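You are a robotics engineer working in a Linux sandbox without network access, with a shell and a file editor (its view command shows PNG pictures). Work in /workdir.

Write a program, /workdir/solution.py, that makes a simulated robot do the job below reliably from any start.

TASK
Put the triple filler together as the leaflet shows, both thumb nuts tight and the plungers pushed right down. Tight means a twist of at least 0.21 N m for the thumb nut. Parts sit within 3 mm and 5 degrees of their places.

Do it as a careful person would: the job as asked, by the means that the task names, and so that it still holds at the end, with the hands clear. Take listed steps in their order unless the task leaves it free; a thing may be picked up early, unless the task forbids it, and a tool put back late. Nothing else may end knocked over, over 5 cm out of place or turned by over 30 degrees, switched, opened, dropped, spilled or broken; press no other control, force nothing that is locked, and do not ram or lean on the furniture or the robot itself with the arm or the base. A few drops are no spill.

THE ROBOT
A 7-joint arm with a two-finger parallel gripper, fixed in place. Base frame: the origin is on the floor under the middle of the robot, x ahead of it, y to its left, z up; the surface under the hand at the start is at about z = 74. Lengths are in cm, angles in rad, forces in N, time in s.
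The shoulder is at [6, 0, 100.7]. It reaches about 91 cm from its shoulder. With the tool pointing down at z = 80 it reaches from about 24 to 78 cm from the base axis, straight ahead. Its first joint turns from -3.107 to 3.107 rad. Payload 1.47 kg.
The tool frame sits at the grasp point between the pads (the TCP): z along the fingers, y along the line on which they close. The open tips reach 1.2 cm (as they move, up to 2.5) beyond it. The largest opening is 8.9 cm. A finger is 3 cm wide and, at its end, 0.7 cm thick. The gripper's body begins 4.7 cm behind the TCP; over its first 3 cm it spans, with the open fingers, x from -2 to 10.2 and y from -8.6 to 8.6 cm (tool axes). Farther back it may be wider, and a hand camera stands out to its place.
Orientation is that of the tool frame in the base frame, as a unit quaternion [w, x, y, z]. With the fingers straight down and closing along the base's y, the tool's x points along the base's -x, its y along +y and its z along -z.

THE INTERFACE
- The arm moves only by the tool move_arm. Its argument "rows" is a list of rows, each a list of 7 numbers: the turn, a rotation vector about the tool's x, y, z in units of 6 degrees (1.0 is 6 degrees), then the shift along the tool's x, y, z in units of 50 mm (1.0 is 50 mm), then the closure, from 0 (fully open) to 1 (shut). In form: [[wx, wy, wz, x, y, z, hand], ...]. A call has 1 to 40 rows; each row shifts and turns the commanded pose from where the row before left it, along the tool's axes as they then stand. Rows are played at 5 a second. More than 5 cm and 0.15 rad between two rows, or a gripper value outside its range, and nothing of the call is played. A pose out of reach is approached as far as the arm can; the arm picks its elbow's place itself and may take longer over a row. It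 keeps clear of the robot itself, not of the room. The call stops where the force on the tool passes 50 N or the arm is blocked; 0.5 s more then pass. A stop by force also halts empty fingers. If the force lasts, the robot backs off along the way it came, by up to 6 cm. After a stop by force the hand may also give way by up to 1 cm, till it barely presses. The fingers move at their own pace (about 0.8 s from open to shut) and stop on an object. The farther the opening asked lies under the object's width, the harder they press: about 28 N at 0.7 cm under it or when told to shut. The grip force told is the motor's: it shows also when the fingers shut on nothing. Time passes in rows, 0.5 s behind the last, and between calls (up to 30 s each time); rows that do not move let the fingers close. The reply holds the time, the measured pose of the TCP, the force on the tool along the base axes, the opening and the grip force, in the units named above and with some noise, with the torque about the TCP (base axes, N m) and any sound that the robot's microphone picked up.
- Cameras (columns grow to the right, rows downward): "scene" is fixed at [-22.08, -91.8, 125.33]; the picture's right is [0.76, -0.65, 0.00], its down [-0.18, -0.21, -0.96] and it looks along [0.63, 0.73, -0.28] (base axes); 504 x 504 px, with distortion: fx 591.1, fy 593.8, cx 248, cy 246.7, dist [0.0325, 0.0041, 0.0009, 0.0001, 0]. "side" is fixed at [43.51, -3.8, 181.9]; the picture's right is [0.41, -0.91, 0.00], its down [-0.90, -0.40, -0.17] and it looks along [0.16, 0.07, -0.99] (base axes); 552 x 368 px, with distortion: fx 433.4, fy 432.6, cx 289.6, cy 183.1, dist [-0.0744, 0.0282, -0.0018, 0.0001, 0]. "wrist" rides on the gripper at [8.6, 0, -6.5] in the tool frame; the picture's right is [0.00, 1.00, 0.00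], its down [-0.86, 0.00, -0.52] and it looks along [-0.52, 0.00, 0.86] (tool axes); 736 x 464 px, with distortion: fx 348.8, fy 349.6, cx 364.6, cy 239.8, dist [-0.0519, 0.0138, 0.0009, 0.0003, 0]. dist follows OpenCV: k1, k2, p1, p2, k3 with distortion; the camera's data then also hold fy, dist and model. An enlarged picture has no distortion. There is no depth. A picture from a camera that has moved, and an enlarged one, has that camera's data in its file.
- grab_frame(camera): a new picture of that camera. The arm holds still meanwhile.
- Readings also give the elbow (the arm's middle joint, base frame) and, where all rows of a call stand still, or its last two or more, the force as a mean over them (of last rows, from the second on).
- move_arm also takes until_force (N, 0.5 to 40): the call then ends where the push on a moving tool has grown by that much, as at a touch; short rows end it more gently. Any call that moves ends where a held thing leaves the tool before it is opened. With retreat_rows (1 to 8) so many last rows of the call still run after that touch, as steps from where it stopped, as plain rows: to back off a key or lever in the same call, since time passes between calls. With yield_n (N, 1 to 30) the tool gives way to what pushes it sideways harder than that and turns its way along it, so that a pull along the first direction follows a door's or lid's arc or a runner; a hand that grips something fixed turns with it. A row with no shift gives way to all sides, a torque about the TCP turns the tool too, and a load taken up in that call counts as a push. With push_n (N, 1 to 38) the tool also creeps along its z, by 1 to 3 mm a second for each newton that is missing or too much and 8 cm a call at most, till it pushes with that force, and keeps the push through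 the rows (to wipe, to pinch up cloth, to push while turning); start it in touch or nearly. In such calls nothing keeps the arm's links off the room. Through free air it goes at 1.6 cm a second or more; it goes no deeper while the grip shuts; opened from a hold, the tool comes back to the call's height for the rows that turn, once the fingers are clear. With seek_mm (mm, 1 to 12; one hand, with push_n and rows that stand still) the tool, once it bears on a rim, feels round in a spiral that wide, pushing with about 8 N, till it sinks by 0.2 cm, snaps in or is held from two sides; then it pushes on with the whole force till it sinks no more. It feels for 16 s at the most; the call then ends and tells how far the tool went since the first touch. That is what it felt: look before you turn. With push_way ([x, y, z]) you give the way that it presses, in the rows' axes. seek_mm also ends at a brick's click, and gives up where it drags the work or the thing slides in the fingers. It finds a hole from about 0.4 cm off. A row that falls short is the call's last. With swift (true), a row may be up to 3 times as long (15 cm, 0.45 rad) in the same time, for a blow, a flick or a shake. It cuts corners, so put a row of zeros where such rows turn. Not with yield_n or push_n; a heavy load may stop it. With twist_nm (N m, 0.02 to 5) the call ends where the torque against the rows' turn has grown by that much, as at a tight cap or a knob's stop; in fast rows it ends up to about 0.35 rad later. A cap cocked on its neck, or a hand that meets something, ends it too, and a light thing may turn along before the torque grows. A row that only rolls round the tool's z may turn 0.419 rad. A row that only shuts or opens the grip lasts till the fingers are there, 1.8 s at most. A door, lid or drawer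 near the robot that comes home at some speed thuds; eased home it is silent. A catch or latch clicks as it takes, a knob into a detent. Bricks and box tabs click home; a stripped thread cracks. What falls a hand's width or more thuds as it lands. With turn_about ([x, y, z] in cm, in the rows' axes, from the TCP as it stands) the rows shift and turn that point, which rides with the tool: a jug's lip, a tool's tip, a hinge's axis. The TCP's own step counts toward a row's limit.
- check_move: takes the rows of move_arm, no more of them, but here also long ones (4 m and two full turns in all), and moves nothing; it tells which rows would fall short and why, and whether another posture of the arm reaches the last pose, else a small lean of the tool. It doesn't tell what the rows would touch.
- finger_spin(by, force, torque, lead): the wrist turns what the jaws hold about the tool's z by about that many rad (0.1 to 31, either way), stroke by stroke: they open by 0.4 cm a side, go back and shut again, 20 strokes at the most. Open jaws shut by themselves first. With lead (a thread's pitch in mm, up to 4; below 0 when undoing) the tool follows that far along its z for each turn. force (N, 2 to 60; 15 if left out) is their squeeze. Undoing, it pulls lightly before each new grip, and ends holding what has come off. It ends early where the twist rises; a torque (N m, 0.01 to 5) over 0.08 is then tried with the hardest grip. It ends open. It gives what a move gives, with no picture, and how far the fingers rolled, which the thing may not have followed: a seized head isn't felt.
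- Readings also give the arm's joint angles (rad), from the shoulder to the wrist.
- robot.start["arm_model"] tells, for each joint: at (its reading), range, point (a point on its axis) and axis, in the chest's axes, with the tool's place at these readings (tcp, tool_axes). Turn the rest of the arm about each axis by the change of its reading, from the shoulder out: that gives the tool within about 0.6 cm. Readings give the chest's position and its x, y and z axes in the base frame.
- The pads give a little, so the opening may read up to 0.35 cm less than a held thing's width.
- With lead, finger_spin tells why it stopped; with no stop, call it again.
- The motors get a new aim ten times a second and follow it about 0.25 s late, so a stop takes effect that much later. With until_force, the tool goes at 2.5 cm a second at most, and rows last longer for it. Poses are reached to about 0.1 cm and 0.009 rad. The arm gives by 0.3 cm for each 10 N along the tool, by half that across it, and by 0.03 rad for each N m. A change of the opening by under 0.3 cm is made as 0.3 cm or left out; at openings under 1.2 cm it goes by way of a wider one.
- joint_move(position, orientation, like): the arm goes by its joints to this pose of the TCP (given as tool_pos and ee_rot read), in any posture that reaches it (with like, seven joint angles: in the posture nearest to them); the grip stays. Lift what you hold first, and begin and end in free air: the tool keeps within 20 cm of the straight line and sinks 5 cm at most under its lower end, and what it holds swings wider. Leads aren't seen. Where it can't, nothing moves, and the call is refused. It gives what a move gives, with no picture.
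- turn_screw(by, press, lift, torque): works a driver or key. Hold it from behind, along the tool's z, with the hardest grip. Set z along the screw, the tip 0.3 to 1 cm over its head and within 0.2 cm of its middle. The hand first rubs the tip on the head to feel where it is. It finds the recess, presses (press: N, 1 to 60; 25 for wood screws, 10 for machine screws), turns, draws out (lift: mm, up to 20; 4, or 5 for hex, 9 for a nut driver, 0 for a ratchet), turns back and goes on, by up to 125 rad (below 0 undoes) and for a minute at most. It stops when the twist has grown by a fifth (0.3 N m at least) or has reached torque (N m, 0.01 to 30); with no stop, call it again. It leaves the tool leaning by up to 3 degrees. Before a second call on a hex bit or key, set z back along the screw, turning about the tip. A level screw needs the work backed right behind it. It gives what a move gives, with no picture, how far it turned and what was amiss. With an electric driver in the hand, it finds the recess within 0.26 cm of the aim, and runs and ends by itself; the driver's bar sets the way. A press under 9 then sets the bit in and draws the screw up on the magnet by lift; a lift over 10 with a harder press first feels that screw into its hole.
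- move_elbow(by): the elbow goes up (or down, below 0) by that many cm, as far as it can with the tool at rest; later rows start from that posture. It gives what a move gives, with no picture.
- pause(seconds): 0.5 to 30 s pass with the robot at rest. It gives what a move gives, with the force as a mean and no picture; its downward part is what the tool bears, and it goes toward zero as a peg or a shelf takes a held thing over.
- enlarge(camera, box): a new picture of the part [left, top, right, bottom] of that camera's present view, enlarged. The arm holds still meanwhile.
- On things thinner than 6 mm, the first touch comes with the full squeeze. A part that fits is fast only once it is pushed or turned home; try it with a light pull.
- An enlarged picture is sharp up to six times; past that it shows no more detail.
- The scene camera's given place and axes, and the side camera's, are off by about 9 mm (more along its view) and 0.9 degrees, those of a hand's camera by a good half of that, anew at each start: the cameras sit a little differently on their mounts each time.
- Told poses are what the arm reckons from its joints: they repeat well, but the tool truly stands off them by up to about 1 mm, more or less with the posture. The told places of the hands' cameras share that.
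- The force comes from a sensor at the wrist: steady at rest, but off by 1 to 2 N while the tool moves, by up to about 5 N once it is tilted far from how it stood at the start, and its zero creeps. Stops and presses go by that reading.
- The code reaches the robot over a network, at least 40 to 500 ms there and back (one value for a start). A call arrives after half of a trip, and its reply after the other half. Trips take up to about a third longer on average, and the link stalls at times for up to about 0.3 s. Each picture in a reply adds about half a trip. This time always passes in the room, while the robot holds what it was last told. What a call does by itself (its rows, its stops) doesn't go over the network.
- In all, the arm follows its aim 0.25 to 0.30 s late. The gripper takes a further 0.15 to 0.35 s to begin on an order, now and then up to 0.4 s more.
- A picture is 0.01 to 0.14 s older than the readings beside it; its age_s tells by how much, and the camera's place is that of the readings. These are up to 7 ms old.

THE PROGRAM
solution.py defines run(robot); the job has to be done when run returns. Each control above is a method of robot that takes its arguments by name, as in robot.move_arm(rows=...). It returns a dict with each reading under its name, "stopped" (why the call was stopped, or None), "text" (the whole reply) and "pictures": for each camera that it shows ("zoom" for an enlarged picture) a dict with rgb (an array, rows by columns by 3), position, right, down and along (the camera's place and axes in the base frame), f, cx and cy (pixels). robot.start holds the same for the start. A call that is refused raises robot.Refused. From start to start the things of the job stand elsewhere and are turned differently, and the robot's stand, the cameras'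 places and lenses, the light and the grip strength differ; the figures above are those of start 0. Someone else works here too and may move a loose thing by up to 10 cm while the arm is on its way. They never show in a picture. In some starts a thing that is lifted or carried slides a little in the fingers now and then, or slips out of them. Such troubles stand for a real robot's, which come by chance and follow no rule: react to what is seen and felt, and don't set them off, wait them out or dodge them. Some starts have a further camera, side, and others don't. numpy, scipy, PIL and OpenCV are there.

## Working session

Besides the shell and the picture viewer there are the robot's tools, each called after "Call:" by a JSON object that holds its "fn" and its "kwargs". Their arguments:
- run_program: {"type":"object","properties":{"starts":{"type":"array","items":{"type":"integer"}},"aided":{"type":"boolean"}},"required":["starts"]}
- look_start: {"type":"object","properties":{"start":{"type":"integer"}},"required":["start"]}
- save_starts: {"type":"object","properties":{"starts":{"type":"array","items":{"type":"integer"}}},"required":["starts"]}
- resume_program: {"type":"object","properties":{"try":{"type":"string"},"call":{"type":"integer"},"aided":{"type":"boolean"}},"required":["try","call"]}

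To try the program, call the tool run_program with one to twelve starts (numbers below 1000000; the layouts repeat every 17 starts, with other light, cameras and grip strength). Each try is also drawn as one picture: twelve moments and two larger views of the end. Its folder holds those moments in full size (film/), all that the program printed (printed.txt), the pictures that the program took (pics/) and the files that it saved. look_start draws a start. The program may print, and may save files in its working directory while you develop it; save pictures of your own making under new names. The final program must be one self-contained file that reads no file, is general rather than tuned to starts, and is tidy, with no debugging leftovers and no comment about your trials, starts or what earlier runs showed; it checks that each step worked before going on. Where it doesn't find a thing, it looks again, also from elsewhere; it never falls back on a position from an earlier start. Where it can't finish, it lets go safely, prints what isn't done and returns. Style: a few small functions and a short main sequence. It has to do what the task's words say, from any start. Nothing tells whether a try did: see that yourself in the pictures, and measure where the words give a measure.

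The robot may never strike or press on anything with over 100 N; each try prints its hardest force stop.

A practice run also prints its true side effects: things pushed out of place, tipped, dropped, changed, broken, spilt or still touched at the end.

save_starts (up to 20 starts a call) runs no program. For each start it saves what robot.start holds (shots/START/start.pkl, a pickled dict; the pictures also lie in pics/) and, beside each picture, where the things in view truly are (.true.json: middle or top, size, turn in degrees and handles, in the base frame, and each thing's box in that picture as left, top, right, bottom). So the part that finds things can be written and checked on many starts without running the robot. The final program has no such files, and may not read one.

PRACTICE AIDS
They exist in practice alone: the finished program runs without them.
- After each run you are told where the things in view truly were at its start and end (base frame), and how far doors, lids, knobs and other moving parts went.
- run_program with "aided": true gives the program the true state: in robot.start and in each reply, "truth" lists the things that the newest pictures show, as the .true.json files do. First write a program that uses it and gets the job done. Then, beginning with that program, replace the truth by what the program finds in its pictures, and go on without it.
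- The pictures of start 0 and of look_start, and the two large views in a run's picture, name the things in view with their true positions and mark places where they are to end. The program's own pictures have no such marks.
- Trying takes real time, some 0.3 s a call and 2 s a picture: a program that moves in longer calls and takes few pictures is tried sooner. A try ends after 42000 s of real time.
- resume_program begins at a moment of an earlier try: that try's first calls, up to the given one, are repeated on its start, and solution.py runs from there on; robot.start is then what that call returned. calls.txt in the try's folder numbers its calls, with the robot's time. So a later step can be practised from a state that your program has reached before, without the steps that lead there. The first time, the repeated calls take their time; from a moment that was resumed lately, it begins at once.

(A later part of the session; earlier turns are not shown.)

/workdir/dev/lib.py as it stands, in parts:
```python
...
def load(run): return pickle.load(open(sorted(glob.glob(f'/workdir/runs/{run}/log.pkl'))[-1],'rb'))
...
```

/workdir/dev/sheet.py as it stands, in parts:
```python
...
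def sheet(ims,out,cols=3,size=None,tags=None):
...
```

```bash
cd /workdir && cat src/b_arm.py src/c_vision.py
```

```text
# ---------------------------------------------------------------- the arm

WIDEST = 8.9
SHOULDER = np.array([6.0, 0.0, 100.7])
LONGEST_STRETCH = 64.2          # from the shoulder to the wrist, a little under a straight arm's


def fingertip(width):
    """How far the tips reach beyond the TCP; they swing forward as they close."""
    return np.sqrt(5.5 ** 2 - (width / 2 - 0.9) ** 2) - 3.0


def hand_boxes(width):
    """The hand's half at y > 0 as (low, high) corners in tool axes; all but the fingers are padded."""
    y, tip = width / 2, fingertip(width)
    return np.array([
        [(-1.6, y, tip - 4.4), (1.6, y + 0.7, tip)],                    # pad
        [(-0.8, y, tip - 4.4), (0.8, y + 1.4, tip - 1.1)],              # finger
        [(-1.6, y, -4.7), (1.6, y + 2.0, tip - 4.0)],                   # knuckle
        [(-0.9, y, -9.2), (0.9, min(y + 5.2, 8.9), tip - 5.0)],         # link
        [(-3.0, -5.6, -8.0), (3.0, 5.6, -4.4)],                         # palm
        [(-4.4, -5.6, -30.0), (4.4, 5.6, -8.0)],                        # body
        [(-6.0, -2.5, -12.8), (0.0, 2.5, -7.9)],                        # cable box
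        [(0.0, -1.0, -13.6), (9.0, 1.0, -8.6)],                         # camera stalk
        [(6.8, -1.9, -10.8), (11.5, 1.9, -6.0)]])                       # camera


def hand_at(place, heading, lean=0.0):
    """The hand with its camera toward heading, and its fingers leaning that way from straight down."""
    return shift(*place) @ turn(z=heading) @ turn(y=-lean) @ turn(x=180)


def bearing(place):
    return np.degrees(np.arctan2(place[1] - SHOULDER[1], place[0] - SHOULDER[0]))


def to_terms(pose):
    """A tool pose as place, lean (a level rotation vector) and twist away from the outward direction."""
    lean = unit(np.array([pose[1, 2], -pose[0, 2], 0])) * angle(pose[:3, 2], -UP)
    upright = pose_of(turn=-lean) @ pose
    heading = np.degrees(np.arctan2(upright[1, 0], upright[0, 0]))
    return np.array([*pose[:3, 3], *lean[:2], wrap(heading - bearing(pose[:3, 3]))])


def from_terms(terms):
    return pose_of(terms[:3], (*terms[3:5], 0)) @ hand_at((0, 0, 0), terms[5] + bearing(terms))


def between(start, end, step):
    """Poses after start up to end; the twist never passes the stop of the last joint."""
    a, b = to_terms(start), to_terms(end)
    swing = norm(b[3:5] - a[3:5]) + abs(b[5] - a[5]) + abs(bearing(b) - bearing(a))
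    count = int(max(norm(b[:3] - a[:3]) / step, swing / 7)) + 1
    return [from_terms(terms) for terms in np.linspace(a, b, count + 1)[1:]]


def stretch(pose):
    """The distance from the shoulder to the wrist that a tool pose needs."""
    span = pose[:3, 3] - 24.7 * pose[:3, 2] - SHOULDER
    along = span @ pose[:3, 2]
    return np.hypot(along, norm(span - along * pose[:3, 2]) - 7.6)


def drawn_in(pose):
    """The pose, shifted toward the robot as far as is needed to reach it."""
    for _ in range(30):
        if stretch(pose) > LONGEST_STRETCH:
            pose = shift(*unit((SHOULDER - pose[:3, 3])[:2])) @ pose
    return pose


class Arm:
    def __init__(self, robot):
        self.robot = robot
        self.model = {key: np.array(value, float) for key, value in robot.start['arm_model'].items()}
        self.chest = shift(*robot.start['chest position'])
        self.closure = 0.0
        self.read(robot.start)
        self.aim = self.pose        # the commanded pose, from which rows go on

    def read(self, reply):
        self.pose = shift(*reply['tool_pos'])
        self.pose[:3, :3] = Rotation.from_quat(np.roll(reply['ee_rot'], -1)).as_matrix()
        self.width, self.joints = reply['gripper_width'], np.array(reply['joint angles'])
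        self.force = np.array(reply['contact_force'])
        return reply

    def linkage(self, joints):
        """The tool pose, and a point and the direction of each joint's axis."""
        chain, points, axes = self.chest, [], []
        for point, axis, by in zip(self.model['point'], self.model['axis'], joints - self.model['at']):
            points.append(apply(chain, point))
            axes.append(chain[:3, :3] @ axis)
            link = pose_of(turn=np.degrees(by) * axis)
            link[:3, 3] = point - link[:3, :3] @ point
            chain = chain @ link
        tool = shift(*self.model['tcp'])
        tool[:3, :3] = self.model['tool_axes'].T
        return chain @ tool, np.array(points), np.array(axes)

    def posture(self, pose):
        """Joint angles for a tool pose with the elbow up, or None."""
        terms = to_terms(pose)
        joints = np.array([np.radians(bearing(terms)), 0.4, 0, 1.7, 0, 0.9, -np.radians(terms[5])])
        for _ in range(40):
            tool, points, axes = self.linkage(joints)
            error = np.r_[(pose - tool)[:3, 3] / 30, np.radians(turn_of(pose @ inv(tool)))]
            if norm(error) < 0.005:
                return joints
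            jacobian = np.c_[np.cross(axes, tool[:3, 3] - points) / 30, axes].T * [1, 1, 0.3, 1, 1, 1, 1]
            step = jacobian.T @ np.linalg.solve(jacobian @ jacobian.T + 0.002 * np.eye(6), error)
            joints = joints + step * [1, 1, 0.3, 1, 1, 1, 1] / max(1, 2 * norm(step))
            joints = np.clip(joints, self.model['range'][:, 0] + 0.15, self.model['range'][:, 1] - 0.15)
        return None

    def forearm(self, joints):
        """Points along the forearm from the wrist back."""
        _, points, axes = self.linkage(joints)
        return points[4] - np.outer([0, 7, 14], axes[4])

    def play(self, poses, **limits):
        """Runs through the poses and tells whether a touch stopped it."""
        for first in range(0, len(poses), 40):
            part = poses[first:first + 40]
            steps = [inv(a) @ b for a, b in zip([self.aim, *part], part)]
            rows = [np.r_[turn_of(step) / 6, step[:3, 3] / 5, self.closure].tolist() for step in steps]
            stopped = self.read(self.robot.move_arm(rows=rows, **limits))['stopped']
            self.settle(part[-1])
            if stopped and 'as was asked' not in stopped:
                raise Setback(stopped)
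            if stopped:
                return True
        return False

    def settle(self, wanted):
        """Reckons the commanded pose anew from where the tool was sent and where it is."""
        miss = inv(wanted) @ self.pose
        share = 1.0 if norm(miss[:3, 3]) > 0.25 or norm(turn_of(miss)) > 1 else 0.4
        self.aim = wanted @ pose_of(share * miss[:3, 3], share * turn_of(miss))

    def go(self, *poses, step=3.0, within=0.25):
        """Moves through free air by way of the poses, and makes up for a miss at the last."""
        self.play([pose for a, b in zip([self.aim, *poses], poses) for pose in between(a, b, step)])
        for _ in range(3):
            if norm((self.pose - poses[-1])[:3, 3]) > within:
                self.play(between(self.aim, poses[-1], 1.0))
        if norm((self.pose - poses[-1])[:3, 3]) > 0.4:
            raise Setback('the arm fell short of a pose')

    def lower(self, by, force, step=0.5):
        """Goes straight down till it meets the force, and tells how far it stayed short."""
        end = self.pose[2, 3] - by
        self.play(between(self.aim, shift(z=end - self.aim[2, 3]) @ self.aim, step), until_force=force)
        return self.pose[2, 3] - end

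    def lift(self, by, step=1.0):
        self.play(between(self.aim, shift(z=by) @ self.aim, step))

    def press(self, force, **options):
        """Pushes straight down with a force."""
        way = (-UP @ self.pose[:3, :3]).tolist()
        self.play([self.aim] * 6, push_n=force, push_way=way, **options)

    def jump(self, pose):
        """Goes to a pose high over the table by the joints, which also brings the elbow back up."""
        joints = self.posture(pose)
        if joints is None:
            raise Setback('a place to look from is out of reach')
        orientation = np.roll(Rotation.from_matrix(pose[:3, :3]).as_quat(), 1)
        self.read(self.robot.joint_move(position=pose[:3, 3].tolist(), orientation=orientation.tolist(),
                                        like=joints.tolist()))
        self.settle(pose)

    def jaws(self, width):
        self.closure = float(np.clip(1 - width / WIDEST, 0, 1))
        self.read(self.robot.move_arm(rows=[[0.0] * 6 + [self.closure]]))


# ---------------------------------------------------------------- matching shapes to pictures

# How far a fit may be expected to move a pose: along x, y, z (cm) and about x, y, z (degrees).
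LEVEL = (1, 1, 0, 0, 0, 10)
LOOSE = (1, 1, 1, 10, 10, 10)
FIXED = (0, 0, 0, 0, 0, 0)
MOUNT_ERROR = (.6, .6, .6, .6, .6, .6)
OPPONENTS = np.float32([[1 / 3, 1 / 3, 1 / 3], [.7, 0, -.7], [-.35, .7, -.35]])


class View:
    """An undistorted picture of the wrist camera; mount is the camera's true pose in its told frame."""

    def __init__(self, picture, mount, tool, width):
        self.told = np.eye(4)
        self.told[:3] = np.transpose([picture[key] for key in ('right', 'down', 'along', 'position')])
        self.pose = self.told @ mount
        self.f, self.centre = picture['f'], np.array([picture['cx'], picture['cy']])
        self.colours = np.log(np.float32(picture['rgb']) + 30) @ OPPONENTS.T
        self.grains = {}
        self.free = np.pad(np.ones(np.subtract(self.colours.shape[:2], 6), np.uint8), 3)
        for (low, high), side in product(hand_boxes(width)[:4], (-1, 1)):
            corners = np.array(list(product(*zip(low, high)))) * (1, side, 1)
            cv2.fillConvexPoly(self.free, cv2.convexHull(np.int32(self.project(apply(tool, corners)))), 0)

    def project(self, points):
        local = apply(inv(self.pose), points)
        return self.centre + self.f * local[..., :2] / np.maximum(local[..., 2:], 0.5)

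    def scale(self, point):
        """Pixels to a cm at that point."""
        return self.f / max(apply(inv(self.pose), point)[2], 0.5)

    def pick(self, image, pixels):
        column, row = np.moveaxis(np.clip(pixels + 0.5, 0, np.subtract(image.shape[1::-1], 1)).astype(int), -1, 0)
        return image[row, column]

    def shows(self, points):
        return self.pick(self.free, self.project(points)) > 0

    def smoothed(self, blur):
        return cv2.GaussianBlur(self.colours, (0, 0), blur)

    def grain(self, blur):
        """Each pixel's edge direction as a complex number with the angle doubled, of size 1 where it is plain."""
        if blur not in self.grains:
            down, right = np.gradient(self.smoothed(blur * 0.7), axis=(0, 1))
            square = ((right + 1j * down) ** 2).sum(axis=2)
            real, imaginary, size = (cv2.GaussianBlur(np.float32(part), (0, 0), blur * 0.5)
                                     for part in (square.real, square.imag, abs(square)))
            self.grains[blur] = self.free * (real + 1j * imaginary) / (size + 5 * np.quantile(size, 0.3) + (0.006 / blur) ** 2)
        return self.grains[blur]

    def is_blank(self, points, radius):
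        """Which points are seen to have next to no edges round them."""
        side = int(1.4 * radius * self.scale(points.mean(axis=0))) + 1
        share = cv2.blur(np.float32((abs(self.grain(1)) > 0.5) | (self.free == 0)), (side, side))
        return self.shows(points) & (self.pick(share, self.project(points)) < 0.08)

    def outline(self, thing, others=(), coarse=False):
        """The edges of a thing that no other hides: points, their tangents, and which are thin lines."""
        eye = self.pose[:3, 3]
        cell = 2 ** round(np.log2(norm(eye - thing.middle) / (6 if coarse else 40)))
        edges = thing.kind.outline(tuple((apply(inv(thing.pose), eye) // cell + 0.5) * cell),
                                   np.sqrt(thing.kind.radius) / (3 if coarse else 9))
        points = apply(thing.pose, edges[:, :3])
        seen = np.ones(len(points), bool)
        for other in others:
            aside = norm(np.cross(other.middle - eye, unit(thing.middle - eye)))
            if other is not thing and aside < other.kind.radius + thing.kind.radius:
                seen &= ~other.kind.hides(apply(inv(other.pose), points), apply(inv(other.pose), eye))
        return points[seen], edges[seen, 3:6] @ thing.pose[:3, :3].T, edges[seen, 6] > 0

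    def normals(self, points, tangents):
        return unit((self.project(points + 0.01 * tangents) - self.project(points)) @ [[0, 1], [-1, 0]])

    def agreement(self, thing, offsets, tolerance, others=()):
        """For each offset of the thing: the outline's points that edges bear out, and those in sight, as shares."""
        points, tangents, _ = self.outline(thing, others, coarse=True)
        expected = np.complex64(self.normals(points, tangents) @ [1, -1j]) ** 2
        lens = np.array([[self.f, 0, self.centre[0] + 0.5], [0, self.f, self.centre[1] + 0.5], [0, 0, 1]]) @ self.pose[:3, :3].T
        u, v, depth = np.float32(lens @ (points - self.pose[:3, 3]).T)[:, None] + np.float32(lens @ offsets.T)[..., None]
        rows, columns = self.free.shape
        index = np.clip(v / depth, 0, rows - 1).astype(int) * columns + np.clip(u / depth, 0, columns - 1).astype(int)
        grain = self.grain(1.5 ** max(0, round(np.log(tolerance * self.scale(thing.middle) / 1.5) / np.log(1.5))))
        return np.array([(grain.take(index) @ expected).real, self.free.take(index).sum(axis=1)]) / max(len(points), 1)

    def matches(self, thing, others, reach):
        """Edges near the outline: rows of point (thing's frame), normal of the edge's plane of sight, weight."""
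        points, tangents, thin = self.outline(thing, others)
        pixels, normals = self.project(points), self.normals(points, tangents)
        span = max(2.5, reach * self.scale(thing.middle))
        steps = np.linspace(-span, span, 21)
        blur = max(0.7, span / 7)
        image = self.smoothed(blur)

        def sample(across, along=0.0):
            spots = pixels[:, None] + normals[:, None] * (steps[:, None] + across) + along * normals[:, None, ::-1] * (1, -1)
            return cv2.remap(image, np.float32(spots), None, cv2.INTER_LINEAR, borderMode=cv2.BORDER_REPLICATE)

        if len(points) == 0:
            return np.zeros((0, 7))
        before, here, after = sample(-blur), sample(0), sample(blur)
        strength = np.where(thin[:, None], 2 * (before + after - 2 * here)[..., 0], norm(after - before, axis=2))
        askew = norm(sample(0, blur) - sample(0, -blur), axis=2)[:, 1:-1]
        left, middle, right = strength[:, :-2], strength[:, 1:-1], strength[:, 2:]
        plain = np.maximum(middle - 2 * askew, 0) * (middle > left) * (middle >= right)
        plain = plain / (plain + 0.03)
        best = np.arange(len(points)), (plain * np.exp(-2 * (steps[1:-1] / span) ** 2)).argmax(axis=1)
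        peak = (left - right)[best] / np.minimum(2 * (left + right - 2 * middle)[best], -1e-6)
        found = pixels + normals * (steps[1:-1][best[1]] + np.clip(peak, -1, 1) * span / 10)[:, None]
        planes = np.c_[normals, -((found - self.centre) * normals).sum(axis=1) / self.f]
        clear = np.all([self.pick(self.free, found + side * normals) for side in (-3, 0, 3)], axis=0)
        return np.c_[apply(inv(thing.pose), points), planes, plain[best]][clear]


def adjust(thing, sightings, spreads, freedom, axes=np.eye(4), mount_freedom=FIXED):
    """Moves the thing, and turns the camera in its mount, till the outline lies on the (view, matches) given."""
    freedom, total = np.r_[freedom, mount_freedom], np.zeros(12)
    pivot = shift(*thing.middle - axes[:3, 3]) @ axes
    for spread in spreads:
        pose = pivot @ pose_of(total[:3], total[3:6]) @ inv(pivot) @ thing.pose
        mount = pose_of(total[6:9], total[9:])
        normal, gradient = np.eye(12), total / (freedom + 1e-9)
        for view, matches in sightings:
            camera, planes = view.pose @ mount, matches[:, 3:6]
            seen, about = apply(inv(camera) @ pose, matches[:, :3]), apply(inv(pivot) @ pose, matches[:, :3])
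            ways = planes @ (inv(pivot) @ camera)[:3, :3].T
            slopes = np.c_[ways, np.radians(np.cross(about, ways)), -planes, -np.radians(np.cross(seen, planes))] * freedom
            misses = (planes * seen).sum(axis=1)
            weights = matches[:, 6] / (1 + (misses / spread) ** 2) ** 2 / (2 * spreads[-1]) ** 2
            normal += slopes.T * weights @ slopes
            gradient += slopes.T * weights @ misses
        total -= freedom * np.linalg.solve(normal, gradient)
    return pivot @ pose_of(total[:3], total[3:6]) @ inv(pivot) @ thing.pose, pose_of(total[6:9], total[9:])


def fit(thing, views, others=(), freedom=LEVEL, axes=np.eye(4), reaches=(.4, .3, .2, .12, .08)):
    """A copy of the thing that lies on the edges near it, and the share of its outline that they bear out."""
    others = [other for other in others if other is not thing]
    for reach in reaches:
        sightings = [(view, view.matches(thing, others, reach)) for view in views]
        thing = Thing(thing.kind, adjust(thing, sightings, np.geomspace(2 * reach, reach / 2, 4), freedom, axes)[0])
    support = [matches[:, 6] / (1 + ((apply(inv(view.pose) @ thing.pose, matches[:, :3]) * matches[:, 3:6]).sum(axis=1)
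                                     / max(0.06, 1 / view.scale(thing.middle))) ** 4) for view, matches in sightings]
    return thing, np.hstack(support).sum() / max(len(np.hstack(support)), 30)


def grid(*ranges):
    return np.stack(np.meshgrid(*ranges), axis=-1).reshape(-1, len(ranges))


def best_offset(thing, views, offsets, tolerance, others=()):
    """The thing shifted by the offset that agrees best with the views: (agreement, thing)."""
    views = [view for view in views if view.shows(thing.middle + offsets).any()] or views[:1]
    borne_out, in_sight = sum(view.agreement(thing, offsets, tolerance, others) for view in views)
    scores = borne_out / np.maximum(in_sight + 0.1, 0.8)
    return scores.max(), Thing(thing.kind, shift(*offsets[scores.argmax()]) @ thing.pose)


def scan(kind, views, spots, tolerance, leans=(0,), headings=None):
    """The likeliest ways for a thing to lie on the spots, the best first: (agreement, thing)."""
    found = []
    spots = spots[~np.any([view.is_blank(spots + min(kind.height / 2, 2) * UP, min(kind.radius, 6)) for view in views], axis=0)]
    patches = np.unique(spots // (tolerance * 24, tolerance * 24, 0.1), axis=0, return_inverse=True)[1]
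    for patch, lean in product(range(patches.max() + 1 if len(spots) else 0), leans):
        here = spots[patches == patch]
        all_round = np.arange(0, 360 if kind.is_round and not kind.reversible else 180, 100 * tolerance / kind.radius)
        for heading in headings or ([0] if kind.is_round and lean % 180 == 0 else all_round):
            thing = resting(kind, *here.mean(axis=0), heading, lean)
            found.append(best_offset(thing, views, here - here.mean(axis=0), tolerance))
    return sorted(found, key=lambda pair: -pair[0])


def calibrate(stand, views):
    """Finds how the camera truly sits on its mount from views of the stand: (the stand's pose, mount)."""
    sightings = []
    for view in views:
        around = grid(spaced(-2.4, 2.4, 0.2), spaced(-2.4, 2.4, 0.2), (-1, 0, 1))
        seen, support = fit(best_offset(stand, [view], around, 0.25)[1], [view], freedom=LOOSE)
        if support > 0.4 and view.shows(seen.surface).mean() > 0.6:
            sightings.append((view, view.matches(seen, (), 0.08)))
    return adjust(stand, sightings, np.geomspace(3, 0.06, 10), LEVEL, mount_freedom=MOUNT_ERROR)
```

```bash
cd /workdir && cat src/d_plan.py dev/harness.py dev/lib.py dev/show.sh dev/sheet.py
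```

```text
# ---------------------------------------------------------------- planning

PLAY = 1.5                      # the jaws open by this much more than a part's width
HOVER = 1.5                     # a part or the fingertips wait this far over what they go down on


def clearance(pose, width, obstacles, held=None):
    """The least gap (3 cm at most) that the hand, and a thing in its frame, leave to the obstacle points."""
    local = apply(inv(pose), obstacles[obstacles[:, 2] > pose[2, 3] - (16 if held else 9)])
    local = local[(abs(local[:, 0]) < 15) & (abs(local[:, 1]) < 12)]
    boxes = [(np.c_[local[:, 0], abs(local[:, 1]), local[:, 2]][local[:, 2] < high[2] + 3], low, high)
             for low, high in hand_boxes(width)]
    if held:
        boxes.append((apply(inv(held.pose), local), held.kind.surface.min(axis=0), held.kind.surface.max(axis=0)))
    return min(norm(points - np.clip(points, low, high), axis=1).min(initial=3.0) for points, low, high in boxes)


def headroom(pose, width):
    """The height of the hand's lowest point over the table."""
    slope = np.array([pose[2, 0], -abs(pose[2, 1]), pose[2, 2]])
    return (hand_boxes(width) * slope).min(axis=1).sum(axis=1).min() + pose[2, 3] - TABLE


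def awkwardness(pose):
    terms = to_terms(pose)
    return (norm(terms[3:5]) / 35) ** 2 + (terms[5] / 120) ** 2 + (terms[5] / 145) ** 8


def access(arm, pose, width, obstacles, rise):
    """The cost of working at a pose and going up and down over it; infinite where that can't be done."""
    column = [shift(z=z) @ pose for z in np.linspace(0, rise, 4)]
    if headroom(pose, width) < 0.12 or max(map(stretch, column)) > LONGEST_STRETCH:
        return np.inf
    near = obstacles[norm(obstacles[:, :2] - pose[:2, 3], axis=1) < 32]
    gap = min(clearance(column[0], width, near), *(clearance(step, width + PLAY, near) for step in column))
    joints = arm.posture(pose) if gap > 0.1 else None
    if joints is None:
        return np.inf
    for point in arm.forearm(joints):
        if point[2] < TABLE + 8 or norm(obstacles - point, axis=1).min() < 8:
            return np.inf
    return awkwardness(pose) + 0.6 / gap + max(0, stretch(pose) - LONGEST_STRETCH + 1.5)


def cheapest(options, cost):
    """Of (lowest possible cost, option) pairs, the one with the least real cost: (cost, result)."""
    best = (np.inf, None)
    for bound, option in sorted(options, key=lambda pair: pair[0]):
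        if bound > best[0] - 0.3:
            break
        best = min(best, cost(option), key=lambda pair: pair[0])
    return best


def route(start, goal, width, obstacles, held=None):
    """The corners of the lowest clear way up, across and down to the goal."""
    ends = [min(clearance(pose, width, obstacles, held), 1.0) * 0.7 for pose in (start, goal)]
    for height in np.arange(max(start[2, 3], goal[2, 3]), TABLE + 45, 2.0):
        corners = [start, *(drawn_in(shift(z=height - pose[2, 3]) @ pose) for pose in (start, goal)), goal]
        legs = ((corners[1], corners[2], 1.5), (corners[0], corners[1], ends[0]), (corners[2], corners[3], ends[1]))
        if all(clearance(pose, width, obstacles, held) >= gap and headroom(pose, width) >= gap
               and stretch(pose) < LONGEST_STRETCH + 0.3 for a, b, gap in legs for pose in between(a, b, 1.5)):
            return corners[1:]
    raise Setback('no clear way for the hand')


@dataclass(eq=False)
class Grasp:
    tool: np.ndarray            # the tool's pose as it takes the part
    held: Thing                 # the part in the tool's frame
    width: float
    cost: float

    @property
    def lean(self):
        return angle(self.held.pose[:3, 2], -UP)


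def grasps(part):
    """All the ways in which the pads can lie on two sides of the part, with the hand coming from above."""
    kind, axis = part.kind, part.pose[:3, 2]
    pose = part.pose
    if kind.is_round:
        heading = np.degrees(np.arctan2(axis[1], axis[0])) if 5 < part.lean < 175 else bearing(part.middle)
        side = unit(np.cross(turn(z=heading)[:3, 1], axis))
        pose = np.r_[np.c_[side, np.cross(axis, side), axis, pose[:3, 3]], [[0, 0, 0, 1]]]
    ends = [pose, pose @ shift(z=kind.height) @ turn(y=180)] if kind.reversible else [pose]
    for end, spin, lean in product(ends, range(0, 360, 15 if kind.is_round else 180), range(-170, 181, 10)):
        attitude = hand_at((0, 0, 0), spin, lean)
        if (end @ attitude)[2, 2] > -0.49 or abs((end @ attitude)[2, 1]) > 0.4 or (kind.reversible and end[2, 2] < -0.3):
            continue
        off_middle = 0.7 * np.sign(lean) * (abs(lean) <= kind.max_lean + 20)
        for rank, (height, width) in enumerate(kind.grips):
            hold = shift(z=height) @ attitude @ shift(off_middle, 0, 1.0 - fingertip(width))
            yield Grasp(end @ hold, Thing(kind, inv(hold)), width, rank + 10 * (end @ hold)[2, 1] ** 2)


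def rise_for(part, tool, width):
    """How far the hand must go up from a part till the fingertips are well over it."""
    return max(3.5, part.surface[:, 2].max() - TABLE - headroom(tool, width) + HOVER)


def plan_transfer(arm, part, obstacles, goals_for):
    """The best grasp of the part and the pose to bring it to, out of goals_for(grasp): (extra cost, pose) pairs."""
    known = {}

    def setting_down(grasp):
        key = np.round(grasp.held.pose[:3, 2:], 2).round(1).__add__(0.0).tobytes() if part.kind.is_round else grasp

        def cost(option):
            extra, goal = option
            tool = goal @ inv(grasp.held.pose)
            return extra + access(arm, tool, grasp.width, obstacles, 6.0), tool

        if key not in known:
            known[key] = cheapest([(extra + awkwardness(goal @ inv(grasp.held.pose)), (extra, goal))
                                   for extra, goal in goals_for(grasp)], cost)
        return known[key]

    def total(grasp):
        putting, tool = setting_down(grasp)
        if tool is None:
            return np.inf, None
        taking = access(arm, grasp.tool, grasp.width, obstacles, rise_for(part, grasp.tool, grasp.width))
        return grasp.cost + taking + putting, (grasp, tool @ grasp.held.pose)

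    usable = [grasp for grasp in grasps(part)
              if stretch(grasp.tool) < LONGEST_STRETCH and headroom(grasp.tool, grasp.width) > 0.12]
    return cheapest([(grasp.cost + awkwardness(grasp.tool), grasp) for grasp in usable], total)[1]




# ---- development harness
import pickle as _pickle, time as _time, traceback as _tb
NAMES={'filler stand':STAND,'filler nozzle':NOZZLE,'filler barrel':BARREL,'filler plunger':PLUNGER,'clamp plate':PLATE,'thumb nut':NUT,'filler rack':RACK,'plate rest':PLATE_REST,'leaflet':LEAFLET}
def from_truth(t):
    k=NAMES[t['name']]; x,y,_=t['centre']
    if k is LEAFLET: return Thing(k,shift(x,y,74)@turn(z=t['yaw']+90)@shift(-9.55)@turn(y=28))
    return resting(k,x,y,t['foot_top_z'][0],t['yaw'],t['tilt'])
_LOG=[]; _PICS=[]
def note(*a):
    _LOG.append('# '+' '.join(str(np.round(x,2)) if isinstance(x,(float,np.ndarray)) else str(x) for x in a))
class Spy:
    STD=('time','tool_pos','ee_rot','contact_force','ft_torque','gripper_width','grasp_force','joint angles','elbow','chest position','chest axes',"joints allow a turn about the tool's z of")
    def __init__(s,r): s._r=r; s.start=r.start; s.Refused=r.Refused; s.n=0; s.last=r.start
    def __getattr__(s,name):
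        def call(**k):
            brief={a:(len(b) if a=='rows' else np.round(b,2).tolist() if not isinstance(b,str) else b) for a,b in k.items() if a not in ('like','orientation','push_way','position')}
            try: r=getattr(s._r,name)(**k)
            except Exception as e:
                _LOG.append(f'{s.n} {name} {brief} REFUSED {e}'); raise
            s.n+=1
            line=f'{s.n} {name} {brief}'
            if 'tool_pos' in r and name not in ('grab_frame',):
                s.last=r
                line+=f" t{r['time']} p{r['tool_pos']} F{r['contact_force']} T{r['ft_torque']} w{r['gripper_width']} g{r['grasp_force']} "+' | '.join(l for l in r['text'].split('\n') if l.split(':')[0] not in s.STD)
            for c,p in r.get('pictures',{}).items():
                if c=='zoom':
                    p=dict(p); p.update(n=s.n,truth=r.get('truth'),read={q:s.last[q] for q in ('tool_pos','ee_rot','gripper_width','joint angles','contact_force')},tag=str(s.n))
                    p['tool']=(np.array(s.last['tool_pos']),Rotation.from_quat(np.roll(s.last['ee_rot'],-1)).as_matrix()); p['width']=s.last['gripper_width']
                    line+=f' pic{len(_PICS)}'; _PICS.append(p)
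            _LOG.append(line)
            return r
        return call
_run=run
def run(robot):
    t0=_time.process_time()
    try: _run(Spy(robot))
    except Exception: print(_tb.format_exc()[-900:])
    finally:
        open('log.txt','w').write('\n'.join(_LOG)+'\n'); _pickle.dump(_PICS,open('log.pkl','wb'))
        print('cpu %.0f s, %d pics, %d lines'%(_time.process_time()-t0,len(_PICS),len(_LOG)))
import pickle,json,time,types,sys,glob
sys.path.insert(0,'/workdir/dev')
from sheet import sheet
import os
exec(''.join(open(f).read() for f in sorted(glob.glob('/workdir/src/[a-z]_*.py'))))
exec(open('/workdir/dev/harness.py').read().split('_LOG=[]')[0])
np.set_printoptions(precision=2,suppress=True,linewidth=200)
def tool_of(p):
    T=np.eye(4); T[:3,3],T[:3,:3]=p['tool']; return T
def view_of(p,mount=np.eye(4)):
    v=View(p,mount,tool_of(p),p['width']); v.rgb=p['rgb']; return v
def things_of(p): return [from_truth(t) for t in p['truth'] if t['name'] in NAMES]
def load(run): return pickle.load(open(sorted(glob.glob(f'/workdir/runs/{run}/log.pkl'))[-1],'rb'))
def draw(v,things,others=(),k=1,mask=True,col=(255,0,0)):
    im=cv2.resize(v.rgb,None,fx=k,fy=k,interpolation=cv2.INTER_CUBIC)
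    if mask:
        cs,_=cv2.findContours(cv2.resize(v.free,None,fx=k,fy=k),cv2.RETR_LIST,cv2.CHAIN_APPROX_NONE); cv2.drawContours(im,cs,-1,(0,160,0),1)
    for t in things:
        P,_,th=v.outline(t,others)
        for q,h in zip(v.project(P),th):
            if abs(q).max()<5000: cv2.circle(im,tuple(np.int32(((q+.5)*k-.5)*16)),16,(255,0,255) if h else col,-1,cv2.LINE_AA,4)
    return im
#!/bin/bash
# show.sh run from to
grep -v '^[0-9]* enlarge' $1/log.txt | sed -e "s/'//g" -e 's/move_arm //' -e 's/, /,/g' -e 's/mean force: \[[^]]*\]//' | sed -n "$2,$3p" | cut -c1-${4:-330}
import pickle,cv2,numpy as np,sys
def sheet(ims,out,cols=3,size=None,tags=None):
    H=max(i.shape[0] for i in ims); W=max(i.shape[1] for i in ims)
    L=[]
    for k,r in enumerate(ims):
        im=np.zeros((H,W,3),np.uint8); im[:r.shape[0],:r.shape[1]]=r[:,:,::-1]
        if size: im=cv2.resize(im,None,fx=size,fy=size,interpolation=cv2.INTER_AREA)
        if tags: cv2.putText(im,str(tags[k]),(5,20),0,0.6,(0,0,255),2)
        L.append(im)
    L+=[L[0]*0]*((-len(L))%cols)
    cv2.imwrite(out,np.vstack([np.hstack(L[i:i+cols]) for i in range(0,len(L),cols)]))
if __name__=='__main__':
    z=pickle.load(open(sys.argv[1],'rb'))
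    idx=list(range(len(z)))
    idx=eval('idx['+sys.argv[2]+']') if ':' in sys.argv[2] else eval('['+sys.argv[2]+']')
    sheet([z[i]['rgb'] for i in idx],sys.argv[5] if len(sys.argv)>5 else 'pics/z.png',int(sys.argv[3]),float(sys.argv[4]),[f"{i} {z[i].get('tag','')}" for i in idx])
```

```bash
cd /workdir && cat dev/aided1.py dev/aided2.py dev/aided3.py dev/t5.py dev/t6.py dev/t4.py dev/plantest.py
```

```text
CAM=np.array([8.6,0,-6.5]); LOOK=np.array([-.5165,0,.8563])
def wz(arm,p,half):
    d=apply(inv(arm.pose),p)-CAM; z=d@LOOK
    u=364.6+349*d[1]/z; v=239.8+349*(d@[-.8563,0,-.5165])/z; h=half*349/z
    box=[max(0,u-h),max(0,v-h),min(736,u+h),min(464,v+h)]
    return arm.robot.enlarge(camera='wrist',box=list(map(float,box)))
def truth_near(arm,kind,p,half=6):
    r=wz(arm,p,half)
    T=sorted([t for t in r['truth'] if NAMES.get(t['name']) is kind],key=lambda t:norm(np.array(t['centre'])-p))
    if T: t=T[0]; note('TRUE',t['name'],t['centre'],t['yaw'],t['tilt'],t['foot_top_z'],'want',p); return t
def run(robot):
    arm=Arm(robot); T={}
    arm.jump(hand_at((50,0,112),0,30))
    for t in robot.start['truth']+robot.enlarge(camera='wrist',box=[0,0,736,464])['truth']:
        if t['name'] in NAMES: T[(t['name'],tuple(t['centre']))]=from_truth(t)
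    T=list(T.values()); stand=[t for t in T if t.kind is STAND][0]
    for kind,xs,z,top in ((NOZZLE,HOLES,2.8+1.4,5.4),(BARREL,HOLES,5.7,6.9),(PLATE,(0,),11.7,14.1),(NUT,POSTS,12.3,14.1),(PLUNGER,HOLES,6.9,12.3)):
        for x,part in zip(xs,sorted([t for t in T if t.kind is kind],key=lambda t:-norm(t.middle[:2]))):
            note('=====',kind.name,x)
            obst=np.vstack([t.surface for t in T if t is not part]); seat=stand.pose@shift(x,0,z)
            g,goal=plan_transfer(arm,part,obst,lambda g:[(0,seat@turn(z=a)) for a in range(0,360,15 if kind.is_round else 180)] if g.lean<=kind.max_lean+1 else [])
            note('lean',g.lean)
            w=g.width+PLAY; arm.jaws(w)
            rise=rise_for(part,g.tool,w)
            arm.go(*route(arm.aim,shift(z=rise)@g.tool,w,np.vstack([obst,part.surface])),within=.08)
            truth_near(arm,kind,part.middle)
            note('short',arm.lower(rise,8))
            arm.jaws(0)
            arm.lift(3)
            truth_near(arm,kind,part.middle+3*UP)
            tool=goal@inv(g.held.pose); up=top-z+1.0
            arm.go(*route(arm.aim,shift(z=up)@tool,g.width,obst,g.held),within=.06)
            truth_near(arm,kind,Thing(kind,goal).middle+up*UP,12 if kind is PLATE else 6)
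            short=arm.lower(up,5); note('short',short)
            truth_near(arm,kind,Thing(kind,goal).middle,12 if kind is PLATE else 6)
            if kind is NUT:
                for i in range(8):
                    r=arm.read(robot.finger_spin(by=31,force=15,torque=.35,lead=1.25)); arm.aim=arm.pose
                    truth_near(arm,kind,Thing(kind,goal).middle)
                    if r['stopped'] or 'tight' in r['text'] or 'twist' in r['text']: break
            elif kind is not NOZZLE:
                if short>.25:
                    arm.press(12,seek_mm=3)
                    truth_near(arm,kind,Thing(kind,goal).middle,12 if kind is PLATE else 6)
            arm.jaws(w)
            arm.lift(5); arm.aim=arm.pose
            truth_near(arm,kind,Thing(kind,goal).middle,12 if kind is PLATE else 6)
            part.pose=seat@shift(z=-1.4*(kind is NOZZLE))

CAM=np.array([8.6,0,-6.5]); LOOK=np.array([-.5165,0,.8563])
def wz(arm,p,half):
    d=apply(inv(arm.pose),p)-CAM; z=d@LOOK
    u=364.6+349*d[1]/z; v=239.8+349*(d@[-.8563,0,-.5165])/z; h=half*349/z
    box=[max(0,u-h),max(0,v-h),min(736,u+h),min(464,v+h)]
    if box[2]-box[0]>10 and box[3]-box[1]>10: return arm.robot.enlarge(camera='wrist',box=list(map(float,box)))
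def run(robot):
    arm=Arm(robot); T={}
    for e in ([52,26,120],[56,0,120],[52,-26,120]):
        arm.jump(hand_at(e,0,38)@shift(*-CAM)); arm.read(robot.pause(seconds=.5))
        for t in robot.enlarge(camera='wrist',box=[0,0,736,464])['truth']:
            T[(t['name'],tuple(t['centre']))]=from_truth(t)
    T=list(T.values()); stand=[t for t in T if t.kind is STAND][0]; S=stand.pose[:3,3]
    for tw in (-100,0,100):
        arm.jump(drawn_in(hand_at(S+23*UP,bearing(S)+tw))); arm.read(robot.pause(seconds=.5)); wz(arm,S+5*UP,12)
    arm.jump(hand_at((45,0,104),0,0))
    if robot.start['time']==0 and 'SIDE' in globals():
        c=robot.start['pictures']['scene']
        for t in T:
            if t.kind in (NUT,PLUNGER,PLATE_REST):
                d=t.middle-c['position']; z=d@c['along']; u,v=c['cx']+c['f']*(d@c['right'])/z, c['cy']+c['f']*(d@c['down'])/z
                robot.enlarge(camera='scene',box=[float(np.clip(x,0,500)) for x in (u-40,v-40,u+40,v+40)])

CAM=np.array([8.6,0,-6.5]); LOOK=np.array([-.5165,0,.8563])
def wz(arm,p,half):
    d=apply(inv(arm.pose),p)-CAM; z=d@LOOK
    u=364.6+349*d[1]/z; v=239.8+349*(d@[-.8563,0,-.5165])/z; h=half*349/z
    box=[max(0,u-h),max(0,v-h),min(736,u+h),min(464,v+h)]
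    if box[2]-box[0]>10 and box[3]-box[1]>10: return arm.robot.enlarge(camera='wrist',box=list(map(float,box)))
def run(robot):
    arm=Arm(robot); T={}
    def survey(tiles):
      for e in ([52,26,120],[56,0,120],[52,-26,120]):
        arm.jump(hand_at(e,0,38)@shift(*-CAM)); arm.read(robot.pause(seconds=.5))
        for t in robot.enlarge(camera='wrist',box=[0,0,736,464])['truth']:
            T[(t['name'],tuple(t['centre']))]=from_truth(t)
        for u,v in product((0,356),(0,224)):
            if tiles: robot.enlarge(camera='wrist',box=[u,v,u+380,v+240])
    survey(False)
    W=list(T.values()); stand=[t for t in W if t.kind is STAND][0]; S=stand.pose[:3,3]
    for tw in (-100,0,100):
        arm.jump(drawn_in(hand_at(S+23*UP,bearing(S)+tw))); arm.read(robot.pause(seconds=.5)); wz(arm,S+5*UP,12)
    arm.jump(hand_at((45,0,104),0,0)); rng=np.random.default_rng(int(S[0]*100))
    for kind,x,z in ((NOZZLE,0,6.6),(NOZZLE,5,6.6),(BARREL,0,8),(NUT,9.85,15),(NUT,-9.85,15),(PLUNGER,5,13.5),(PLUNGER,0,13.5),(PLATE,0,15)):
        try:
            part=[t for t in W if t.kind is kind][0]
            obst=np.vstack([t.surface for t in W if t is not part]); seat=stand.pose@shift(x,0,z)
            g,goal=plan_transfer(arm,part,obst,lambda g:[(0,seat@turn(z=a)) for a in range(0,360,15 if kind.is_round else 180)] if g.lean<=51 else [])
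            w=g.width+PLAY; arm.jaws(w); rise=rise_for(part,g.tool,w)
            arm.go(*route(arm.aim,shift(z=rise)@g.tool,w,np.vstack([obst,part.surface])),within=.15)
            W.remove(part)
            arm.lower(rise,8); arm.jaws(0); wz(arm,part.middle,4 if kind.is_round else 12); arm.lift(3)
            way=route(arm.aim,goal@inv(g.held.pose),g.width,obst,g.held)
            way=[p for a,b in zip([arm.aim,*way],way) for p in between(a,b,3)]
            arm.play(way[:int(len(way)*rng.uniform(.3,1))]); wz(arm,apply(arm.pose,g.held.middle),4 if kind.is_round else 12)
            arm.jaws(7); arm.go(drawn_in(shift(z=95-arm.aim[2,3])@arm.aim))
        except Exception as e: note('EXC',repr(e)); arm.jaws(7); arm.go(drawn_in(shift(z=95-arm.aim[2,3])@arm.aim))
    arm.jaws(8.9); survey(True)
from lib import *
for s in (2,6,9,10,12,13,14,16):
    L=load(f'009_start{s}'); T={(t.kind,tuple(t.middle)):t for p in L[:3] for t in things_of(p)}.values(); S=[t for t in T if t.kind is STAND][0]
    V=[view_of(p) for p in L[:6]]; t0=time.time()
    F=scan(STAND,V[:3],grid(np.arange(36,84,.7),np.arange(-40,40,.7),[TABLE]),.7)
    far=[a for a,t in F if norm(t.middle-S.middle)>3][0]
    st,q=fit(F[0][1],V[:3],reaches=(1,.7,.5,.3)); t1=time.time()
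    pose,M=calibrate(st,V)
    for v in V: v.pose=v.told@M
    print(s,'%.1f %.1fs %.2f/%.2f'%(t1-t0,time.time()-t1,F[0][0],far),'mount',M[:3,3],turn_of(M),'err',pose[:3,3]-S.pose[:3,3],((turn_of(pose@inv(S.pose))[2]+90)%180-90).round(2),np.array([fit(Thing(STAND,pose),[v],freedom=FIXED,reaches=(.08,))[1] for v in V]))
    np.save(f'/workdir/dev/mount{s}.npy',np.array([M,pose]))
from lib import *
import cProfile
ims=[]
for s in eval(sys.argv[1]):
    L=load(f'00[69]_start{s}'); T=list({(t.kind,tuple(t.middle)):t for p in L[:3] for t in things_of(p)}.values())
    M,pose=np.load(f'/workdir/dev/mount{s}.npy')
    V=[view_of(p,M) for p in L[:3]]; out=[]
    for kind,tol,z in ((RACK,.7,0),(PLATE,.7,1.6),(BARREL,.3,0),(PLUNGER,.3,0),(NOZZLE,.3,0),(NUT,.3,0)):
        t0=time.time()
        F=scan(kind,V,grid(np.arange(32,95,tol),np.arange(-60,60,tol),[TABLE+z]),tol)
        tr=[t for t in T if t.kind is kind]
        good=[max([(a,t) for a,t in F if norm(t.middle-u.middle)<1]+[(0,u)],key=lambda p:p[0]) for u in tr]
        bad=[(a,t) for a,t in F if min(norm(t.middle-u.middle) for u in tr)>3][:3]
        f=lambda G:' '.join('%.2f/%.2f'%(a,fit(t,V,[o for o in T if o.kind is not kind and norm(o.middle-t.middle)>2])[1]) for a,t in G)
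        out.append('%s %.1fs %s | %s'%(kind.name[-5:],time.time()-t0,f(good),f(bad[:1])))
    print(s,' ;'.join(out))
    g=abs(V[1].grain(1)); ims.append(np.uint8(np.dstack([g]*3)*255))
sheet(ims[:4],'/workdir/pics/z.png',2)
# fits of parts in the close-ups of an aided run
from lib import *
s=1
L=load(f'008_start{s}'); M,pose=np.load(f'/workdir/dev/mount{s}.npy'); ims=[]; tags=[]
for i in eval(sys.argv[1]):
    p=L[i]; v=view_of(p,M); T=things_of(p)
    for t in T:
        if t.kind is STAND: t.pose=pose
    ray=v.pose[:3,:3]@unit(np.r_[(np.array(v.rgb.shape[1::-1])/2-v.centre)/v.f,1])
    c=[t for t in T if t.kind.grips]; t=min(c,key=lambda t:norm(np.cross(t.middle-v.pose[:3,3],ray)))
    u,q=fit(t,[v],T); w,q2=fit(u,[v],[o for o in T if o is not t],freedom=LOOSE)
    print(i,t.kind.name,'level',u.middle-t.middle,'%.2f'%q,'loose',w.middle-t.middle,'lean %.1f'%w.lean,'%.2f'%q2,'in tool',apply(inv(tool_of(p)),u.middle),apply(inv(tool_of(p)),w.middle))
    im=draw(v,[u],[o for o in T if o is not t],k=1); c=np.int32(v.project(u.middle)); h=int(min(230,v.scale(u.middle)*t.kind.radius*1.2))
    im=cv2.getRectSubPix(im,(2*h,2*h),tuple(map(float,c))); ims.append(cv2.resize(im,(400,400),interpolation=cv2.INTER_CUBIC)); tags.append(i)
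sheet(ims,'/workdir/pics/z.png',4,None,tags)
import pickle,json,time,types
exec(''.join(open(f'src/{n}.py').read() for n in ('a_shapes','b_arm','d_plan')))
NAMES={'filler stand':STAND,'filler nozzle':NOZZLE,'filler barrel':BARREL,'filler plunger':PLUNGER,'clamp plate':PLATE,'thumb nut':NUT,'filler rack':RACK,'plate rest':PLATE_REST,'leaflet':LEAFLET}
def from_truth(t):
    k=NAMES[t['name']]; x,y,_=t['centre']
    if k is LEAFLET: return Thing(k,shift(x,y,74)@turn(z=t['yaw']+90)@shift(-9.55)@turn(y=28))
    return resting(k,x,y,t['foot_top_z'][0],t['yaw'],t['tilt'])
if __name__=='__main__':
  for s in range(17):
    d=pickle.load(open(f'shots/{s}/start.pkl','rb')); T={}
    for c in d['pictures']:
        for t in json.load(open(f'shots/{s}/pics/000_{c}.true.json'))['things']:
            if t['name'] in NAMES: T[(t['name'],tuple(t['centre']))]=from_truth(t)
    T=list(T.values()); arm=Arm(types.SimpleNamespace(start=d)); stand=[t for t in T if t.kind is STAND][0]
    out=[]; t0=time.time()
    for kind,xs,z in ((NOZZLE,HOLES,2.8+1.4),(BARREL,HOLES,5.7),(PLATE,(0,),11.7),(NUT,POSTS,12.3),(PLUNGER,HOLES,6.9)):
        for x,part in zip(xs,sorted([t for t in T if t.kind is kind],key=lambda t:-norm(t.middle[:2]))):
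            obst=np.vstack([t.surface for t in T if t is not part]); seat=stand.pose@shift(x,0,z)
            r=plan_transfer(arm,part,obst,lambda g:[(0,seat@turn(z=a)) for a in range(0,360,15 if kind.is_round else 180)] if g.lean<=kind.max_lean+1 else [])
            out.append(kind.name[-5:]+(':%d/%d>%d'%(round(r[0].lean),to_terms(r[0].tool)[5],to_terms(r[1]@inv(r[0].held.pose))[5]) if r else ':NONE'))
            part.pose=seat@shift(z=-1.4*(kind is NOZZLE))
    print(s,'%.0fs'%(time.time()-t0),' '.join(out),flush=True)
```

View /workdir/start0/pics/000_side.png

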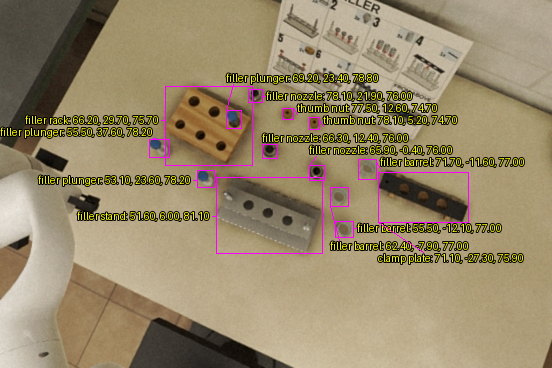

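```bash
cd /workdir && ls runs/008_start1 runs/008_start1/film shots shots/0 shots/0/pics && python3 -c "
import json
for s in range(17):
    try:
        import glob
        seen={}
        for f in glob.glob(f'shots/{s}/pics/*.true.json'):
            d=json.load(open(f))
            d=d if isinstance(d,list) else d.get('things',d)
            for t in d: seen[(t['name'],tuple(t['centre']))]=t
        print(s,'; '.join('%s %.0f,%.0f%s'%(k[0].split()[-1][:4],k[1][0],k[1][1],(' t%d'%t['tilt'] if t['tilt']>3 else '')) for k,t in sorted(seen.items())))
    except Exception as e: print(s,e)
"
```

```text
runs/008_start1:
calls.txt
film
film.png
log.pkl
log.txt
pics
printed.txt
solution.py

runs/008_start1/film:
00_0s.png
01_25s.png
02_43s.png
03_67s.png
04_86s.png
05_107s.png
06_131s.png
07_158s.png
08_197s.png
09_339s.png
10_481s.png
11_562s.png

shots:
0
1
10
11
12
13
14
15
16
2
3
4
5
6
7
8
9

shots/0:
pics
start.pkl

shots/0/pics:
000_scene.json
000_scene.png
000_scene.true.json
000_side.json
000_side.png
000_side.true.json
000_wrist.json
000_wrist.png
000_wrist.true.json
0 plat 71,-27; barr 56,-12; barr 62,-8; barr 72,-12; nozz 66,-0; nozz 66,12; nozz 78,22; plun 53,24; plun 56,38; plun 69,23; rack 66,30; stan 52,6; nut 78,13; nut 78,5
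1 plat 71,-19; barr 56,-21; barr 57,-29; barr 76,-3; nozz 65,49; nozz 79,35; nozz 79,44; plun 51,27; plun 51,39; plun 70,26; stan 54,6; nut 66,8; nut 67,-4
2 plat 70,-24; barr 44,-16; barr 54,-2; barr 77,-8; nozz 48,13; nozz 49,5; nozz 82,39; plun 58,31; plun 58,25; plun 61,44; rack 55,31; stan 64,4; nut 73,19; nut 74,6
3 plat 65,-25; barr 46,3; barr 49,-32; barr 52,-3; nozz 49,19; nozz 52,8; nozz 76,14; plun 52,33; plun 69,26; plun 69,20; stan 63,3; rest 65,-25; nut 77,-4; nut 80,5
4 plat 72,-25; barr 45,-6; barr 53,-10; barr 61,-6; nozz 72,16; nozz 73,9; nozz 78,30; plun 47,21; plun 49,31; plun 70,26; stan 55,9; nut 69,-3; nut 74,3
5 plat 66,-28; barr 52,-41; barr 53,-26; barr 79,-25; nozz 64,-1; nozz 76,11; nozz 82,25; plun 59,24; plun 60,10; plun 70,26; rack 55,25; stan 52,-8; nut 76,-15; nut 80,-10
6 plat 68,-28; barr 51,-8; barr 51,-27; barr 74,-11; nozz 51,18; nozz 52,35 t180; nozz 82,26; plun 59,16; plun 59,41; plun 68,30; stan 64,-0; nut 75,2; nut 76,8
7 plat 67,-27; barr 49,-30; barr 55,-23; barr 79,-14; nozz 49,8; nozz 78,2; nozz 78,12; plun 51,36; plun 52,20; plun 60,14; rack 66,27; stan 51,-5; nut 68,2; nut 75,-6
8 plat 70,-38; barr 52,-43; barr 55,-29; barr 82,-41; nozz 65,0; nozz 74,-10; nozz 80,10; plun 52,12; plun 71,5; plun 73,18; stan 54,-9; nut 72,-1; nut 72,-18
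9 plat 68,-42; barr 45,-32; barr 57,-34; barr 79,-35; nozz 48,29; nozz 50,16; nozz 59,22; plun 66,29; plun 73,8; plun 75,13; rack 72,14; stan 57,-15; nut 70,-26; nut 71,-2
10 plat 72,-24; barr 48,-30; barr 61,-38; barr 79,-28; nozz 70,6; nozz 77,38; nozz 83,23; plun 64,15; plun 64,35; plun 65,21; rack 61,22; stan 52,-7; nut 73,-2; nut 74,12
11 plat 74,-28; barr 42,-26; barr 55,-17; barr 59,-26; nozz 42,12; nozz 66,16; nozz 82,32; plun 54,30; plun 57,24; plun 70,21; stan 64,0; nut 76,-4; nut 78,1
12 plat 71,-31; barr 46,-33; barr 53,-42; barr 80,-13; nozz 52,30; nozz 52,3; nozz 79,15; plun 44,10; plun 44,26; plun 54,14; rack 66,22; stan 64,-5; nut 74,-15; nut 76,-4
13 plat 72,-34; barr 51,-31; barr 54,-22; barr 57,-43; nozz 56,14; nozz 57,31; nozz 86,17; plun 45,12; plun 72,19; plun 73,13; stan 58,-2; rest 72,-34; nut 70,-20; nut 78,2
14 plat 72,-36; barr 52,-44; barr 58,-50; barr 84,-38; nozz 45,12; nozz 46,27; nozz 86,22; plun 69,31; plun 70,23; plun 73,2; stan 54,-7; nut 72,-20; nut 73,-6
15 plat 70,-36; barr 44,-32; barr 61,-37; barr 76,-15; nozz 53,17; nozz 59,-1; nozz 77,2; plun 46,12; plun 62,10; plun 71,31; stan 54,-11; rest 70,-36; nut 66,-1; nut 78,-6
16 plat 72,-27; barr 64,6; barr 64,-14; barr 80,-25; nozz 57,42; nozz 66,-1; nozz 79,9; plun 54,31; plun 55,25; plun 76,16; stan 49,-3; nut 72,-8; nut 78,2
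```

```bash
cd /workdir && python3 - <<'E'
import sys; sys.path.insert(0,'dev')
from lib import *
L=load('010_start17'); M=load('010_start22')
print(len(L),len(M),[p['rgb'].shape for p in L[-15:-10]])
sheet([L[i]['rgb'] for i in (0,1,2,-15,-10,-5)],'pics/z.png',3,0.85)
E
dev/show.sh runs/008_start1 1 24 260
```

```text
37 37 [(461, 736, 3), (461, 736, 3), (461, 736, 3), (461, 736, 3), (461, 736, 3)]
1 joint_move {} t3.0 p[49.98,-0.05,112.01] F[0.4,-0.3,-0.3] T[0.05,0.04,0.02] w8.88 g0.0 
# ===== nozzle -5.0
# lean 40.0
3 {rows: 1} t4.9 p[49.98,0.0,112.0] F[0.3,-0.5,-0.3] T[0.07,0.03,0.03] w5.08 g0.0 
4 {rows: 28} t11.4 p[79.11,43.56,82.25] F[0.0,-1.2,-0.2] T[0.15,0.0,0.08] w5.08 g0.1 
5 {rows: 1} t12.2 p[79.12,43.56,82.3] F[0.2,-0.5,0.1] T[0.05,0.03,0.05] w5.08 g0.0 
6 {rows: 1} t13.1 p[79.04,43.5,82.45] F[0.3,-0.4,-0.2] T[0.05,0.02,0.05] w5.08 g0.0 
7 {rows: 1} t14.0 p[79.03,43.51,82.35] F[0.1,-0.5,-0.1] T[0.06,0.0,0.05] w5.08 g0.1 
# TRUE filler nozzle [79.4,43.7,76.0] -98.0 0 [74.0,78.1] want [79.4  43.7  76.05]
9 {rows: 9,until_force: 8} t16.6 p[79.1,43.58,78.29] F[0.1,-0.5,-0.1] T[0.06,0.0,0.05] w5.08 g0.0 
# short -0.0
10 {rows: 1} t18.1 p[79.07,43.59,78.23] F[0.1,-0.4,0.0] T[0.06,0.01,0.05] w3.56 g21.9 
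11 {rows: 4} t19.5 p[79.09,43.55,81.27] F[0.2,-0.6,-0.2] T[0.07,0.02,0.07] w3.56 g21.7 
# TRUE filler nozzle [79.3,43.7,79.1] -98.0 1 [77.0,81.1] want [79.4  43.7  79.05]
13 {rows: 23} t25.3 p[55.18,10.4,84.6] F[0.0,0.1,-0.1] T[-0.02,0.01,0.0] w3.56 g22.1 
14 {rows: 1} t26.1 p[55.21,10.4,84.73] F[0.0,-0.2,0.0] T[0.01,0.01,0.01] w3.56 g21.7 
# TRUE filler nozzle [55.4,10.6,82.5] -81.0 1 [80.5,84.6] want [55.42 10.67 82.45]
16 {rows: 5,until_force: 5} t28.0 p[55.21,10.35,82.47] F[0.1,0.1,-0.2] T[0.0,0.01,0.02] w3.56 g22.3 
# short -0.06
# TRUE filler nozzle [55.4,10.6,80.3] -82.0 1 [78.2,82.4] want [55.42 10.67 80.25]
18 {rows: 1} t29.4 p[55.2,10.36,82.49] F[0.1,0.0,0.1] T[0.0,0.01,0.02] w5.12 g0.1 
19 {rows: 6} t31.4 p[55.18,10.32,87.45] F[-0.2,-0.4,-0.1] T[0.05,-0.03,0.0] w5.12 g0.0 
# TRUE filler nozzle [55.4,10.7,79.0] -75.0 0 [77.0,81.1] want [55.42 10.67 80.25]
# ===== nozzle 0.0
```

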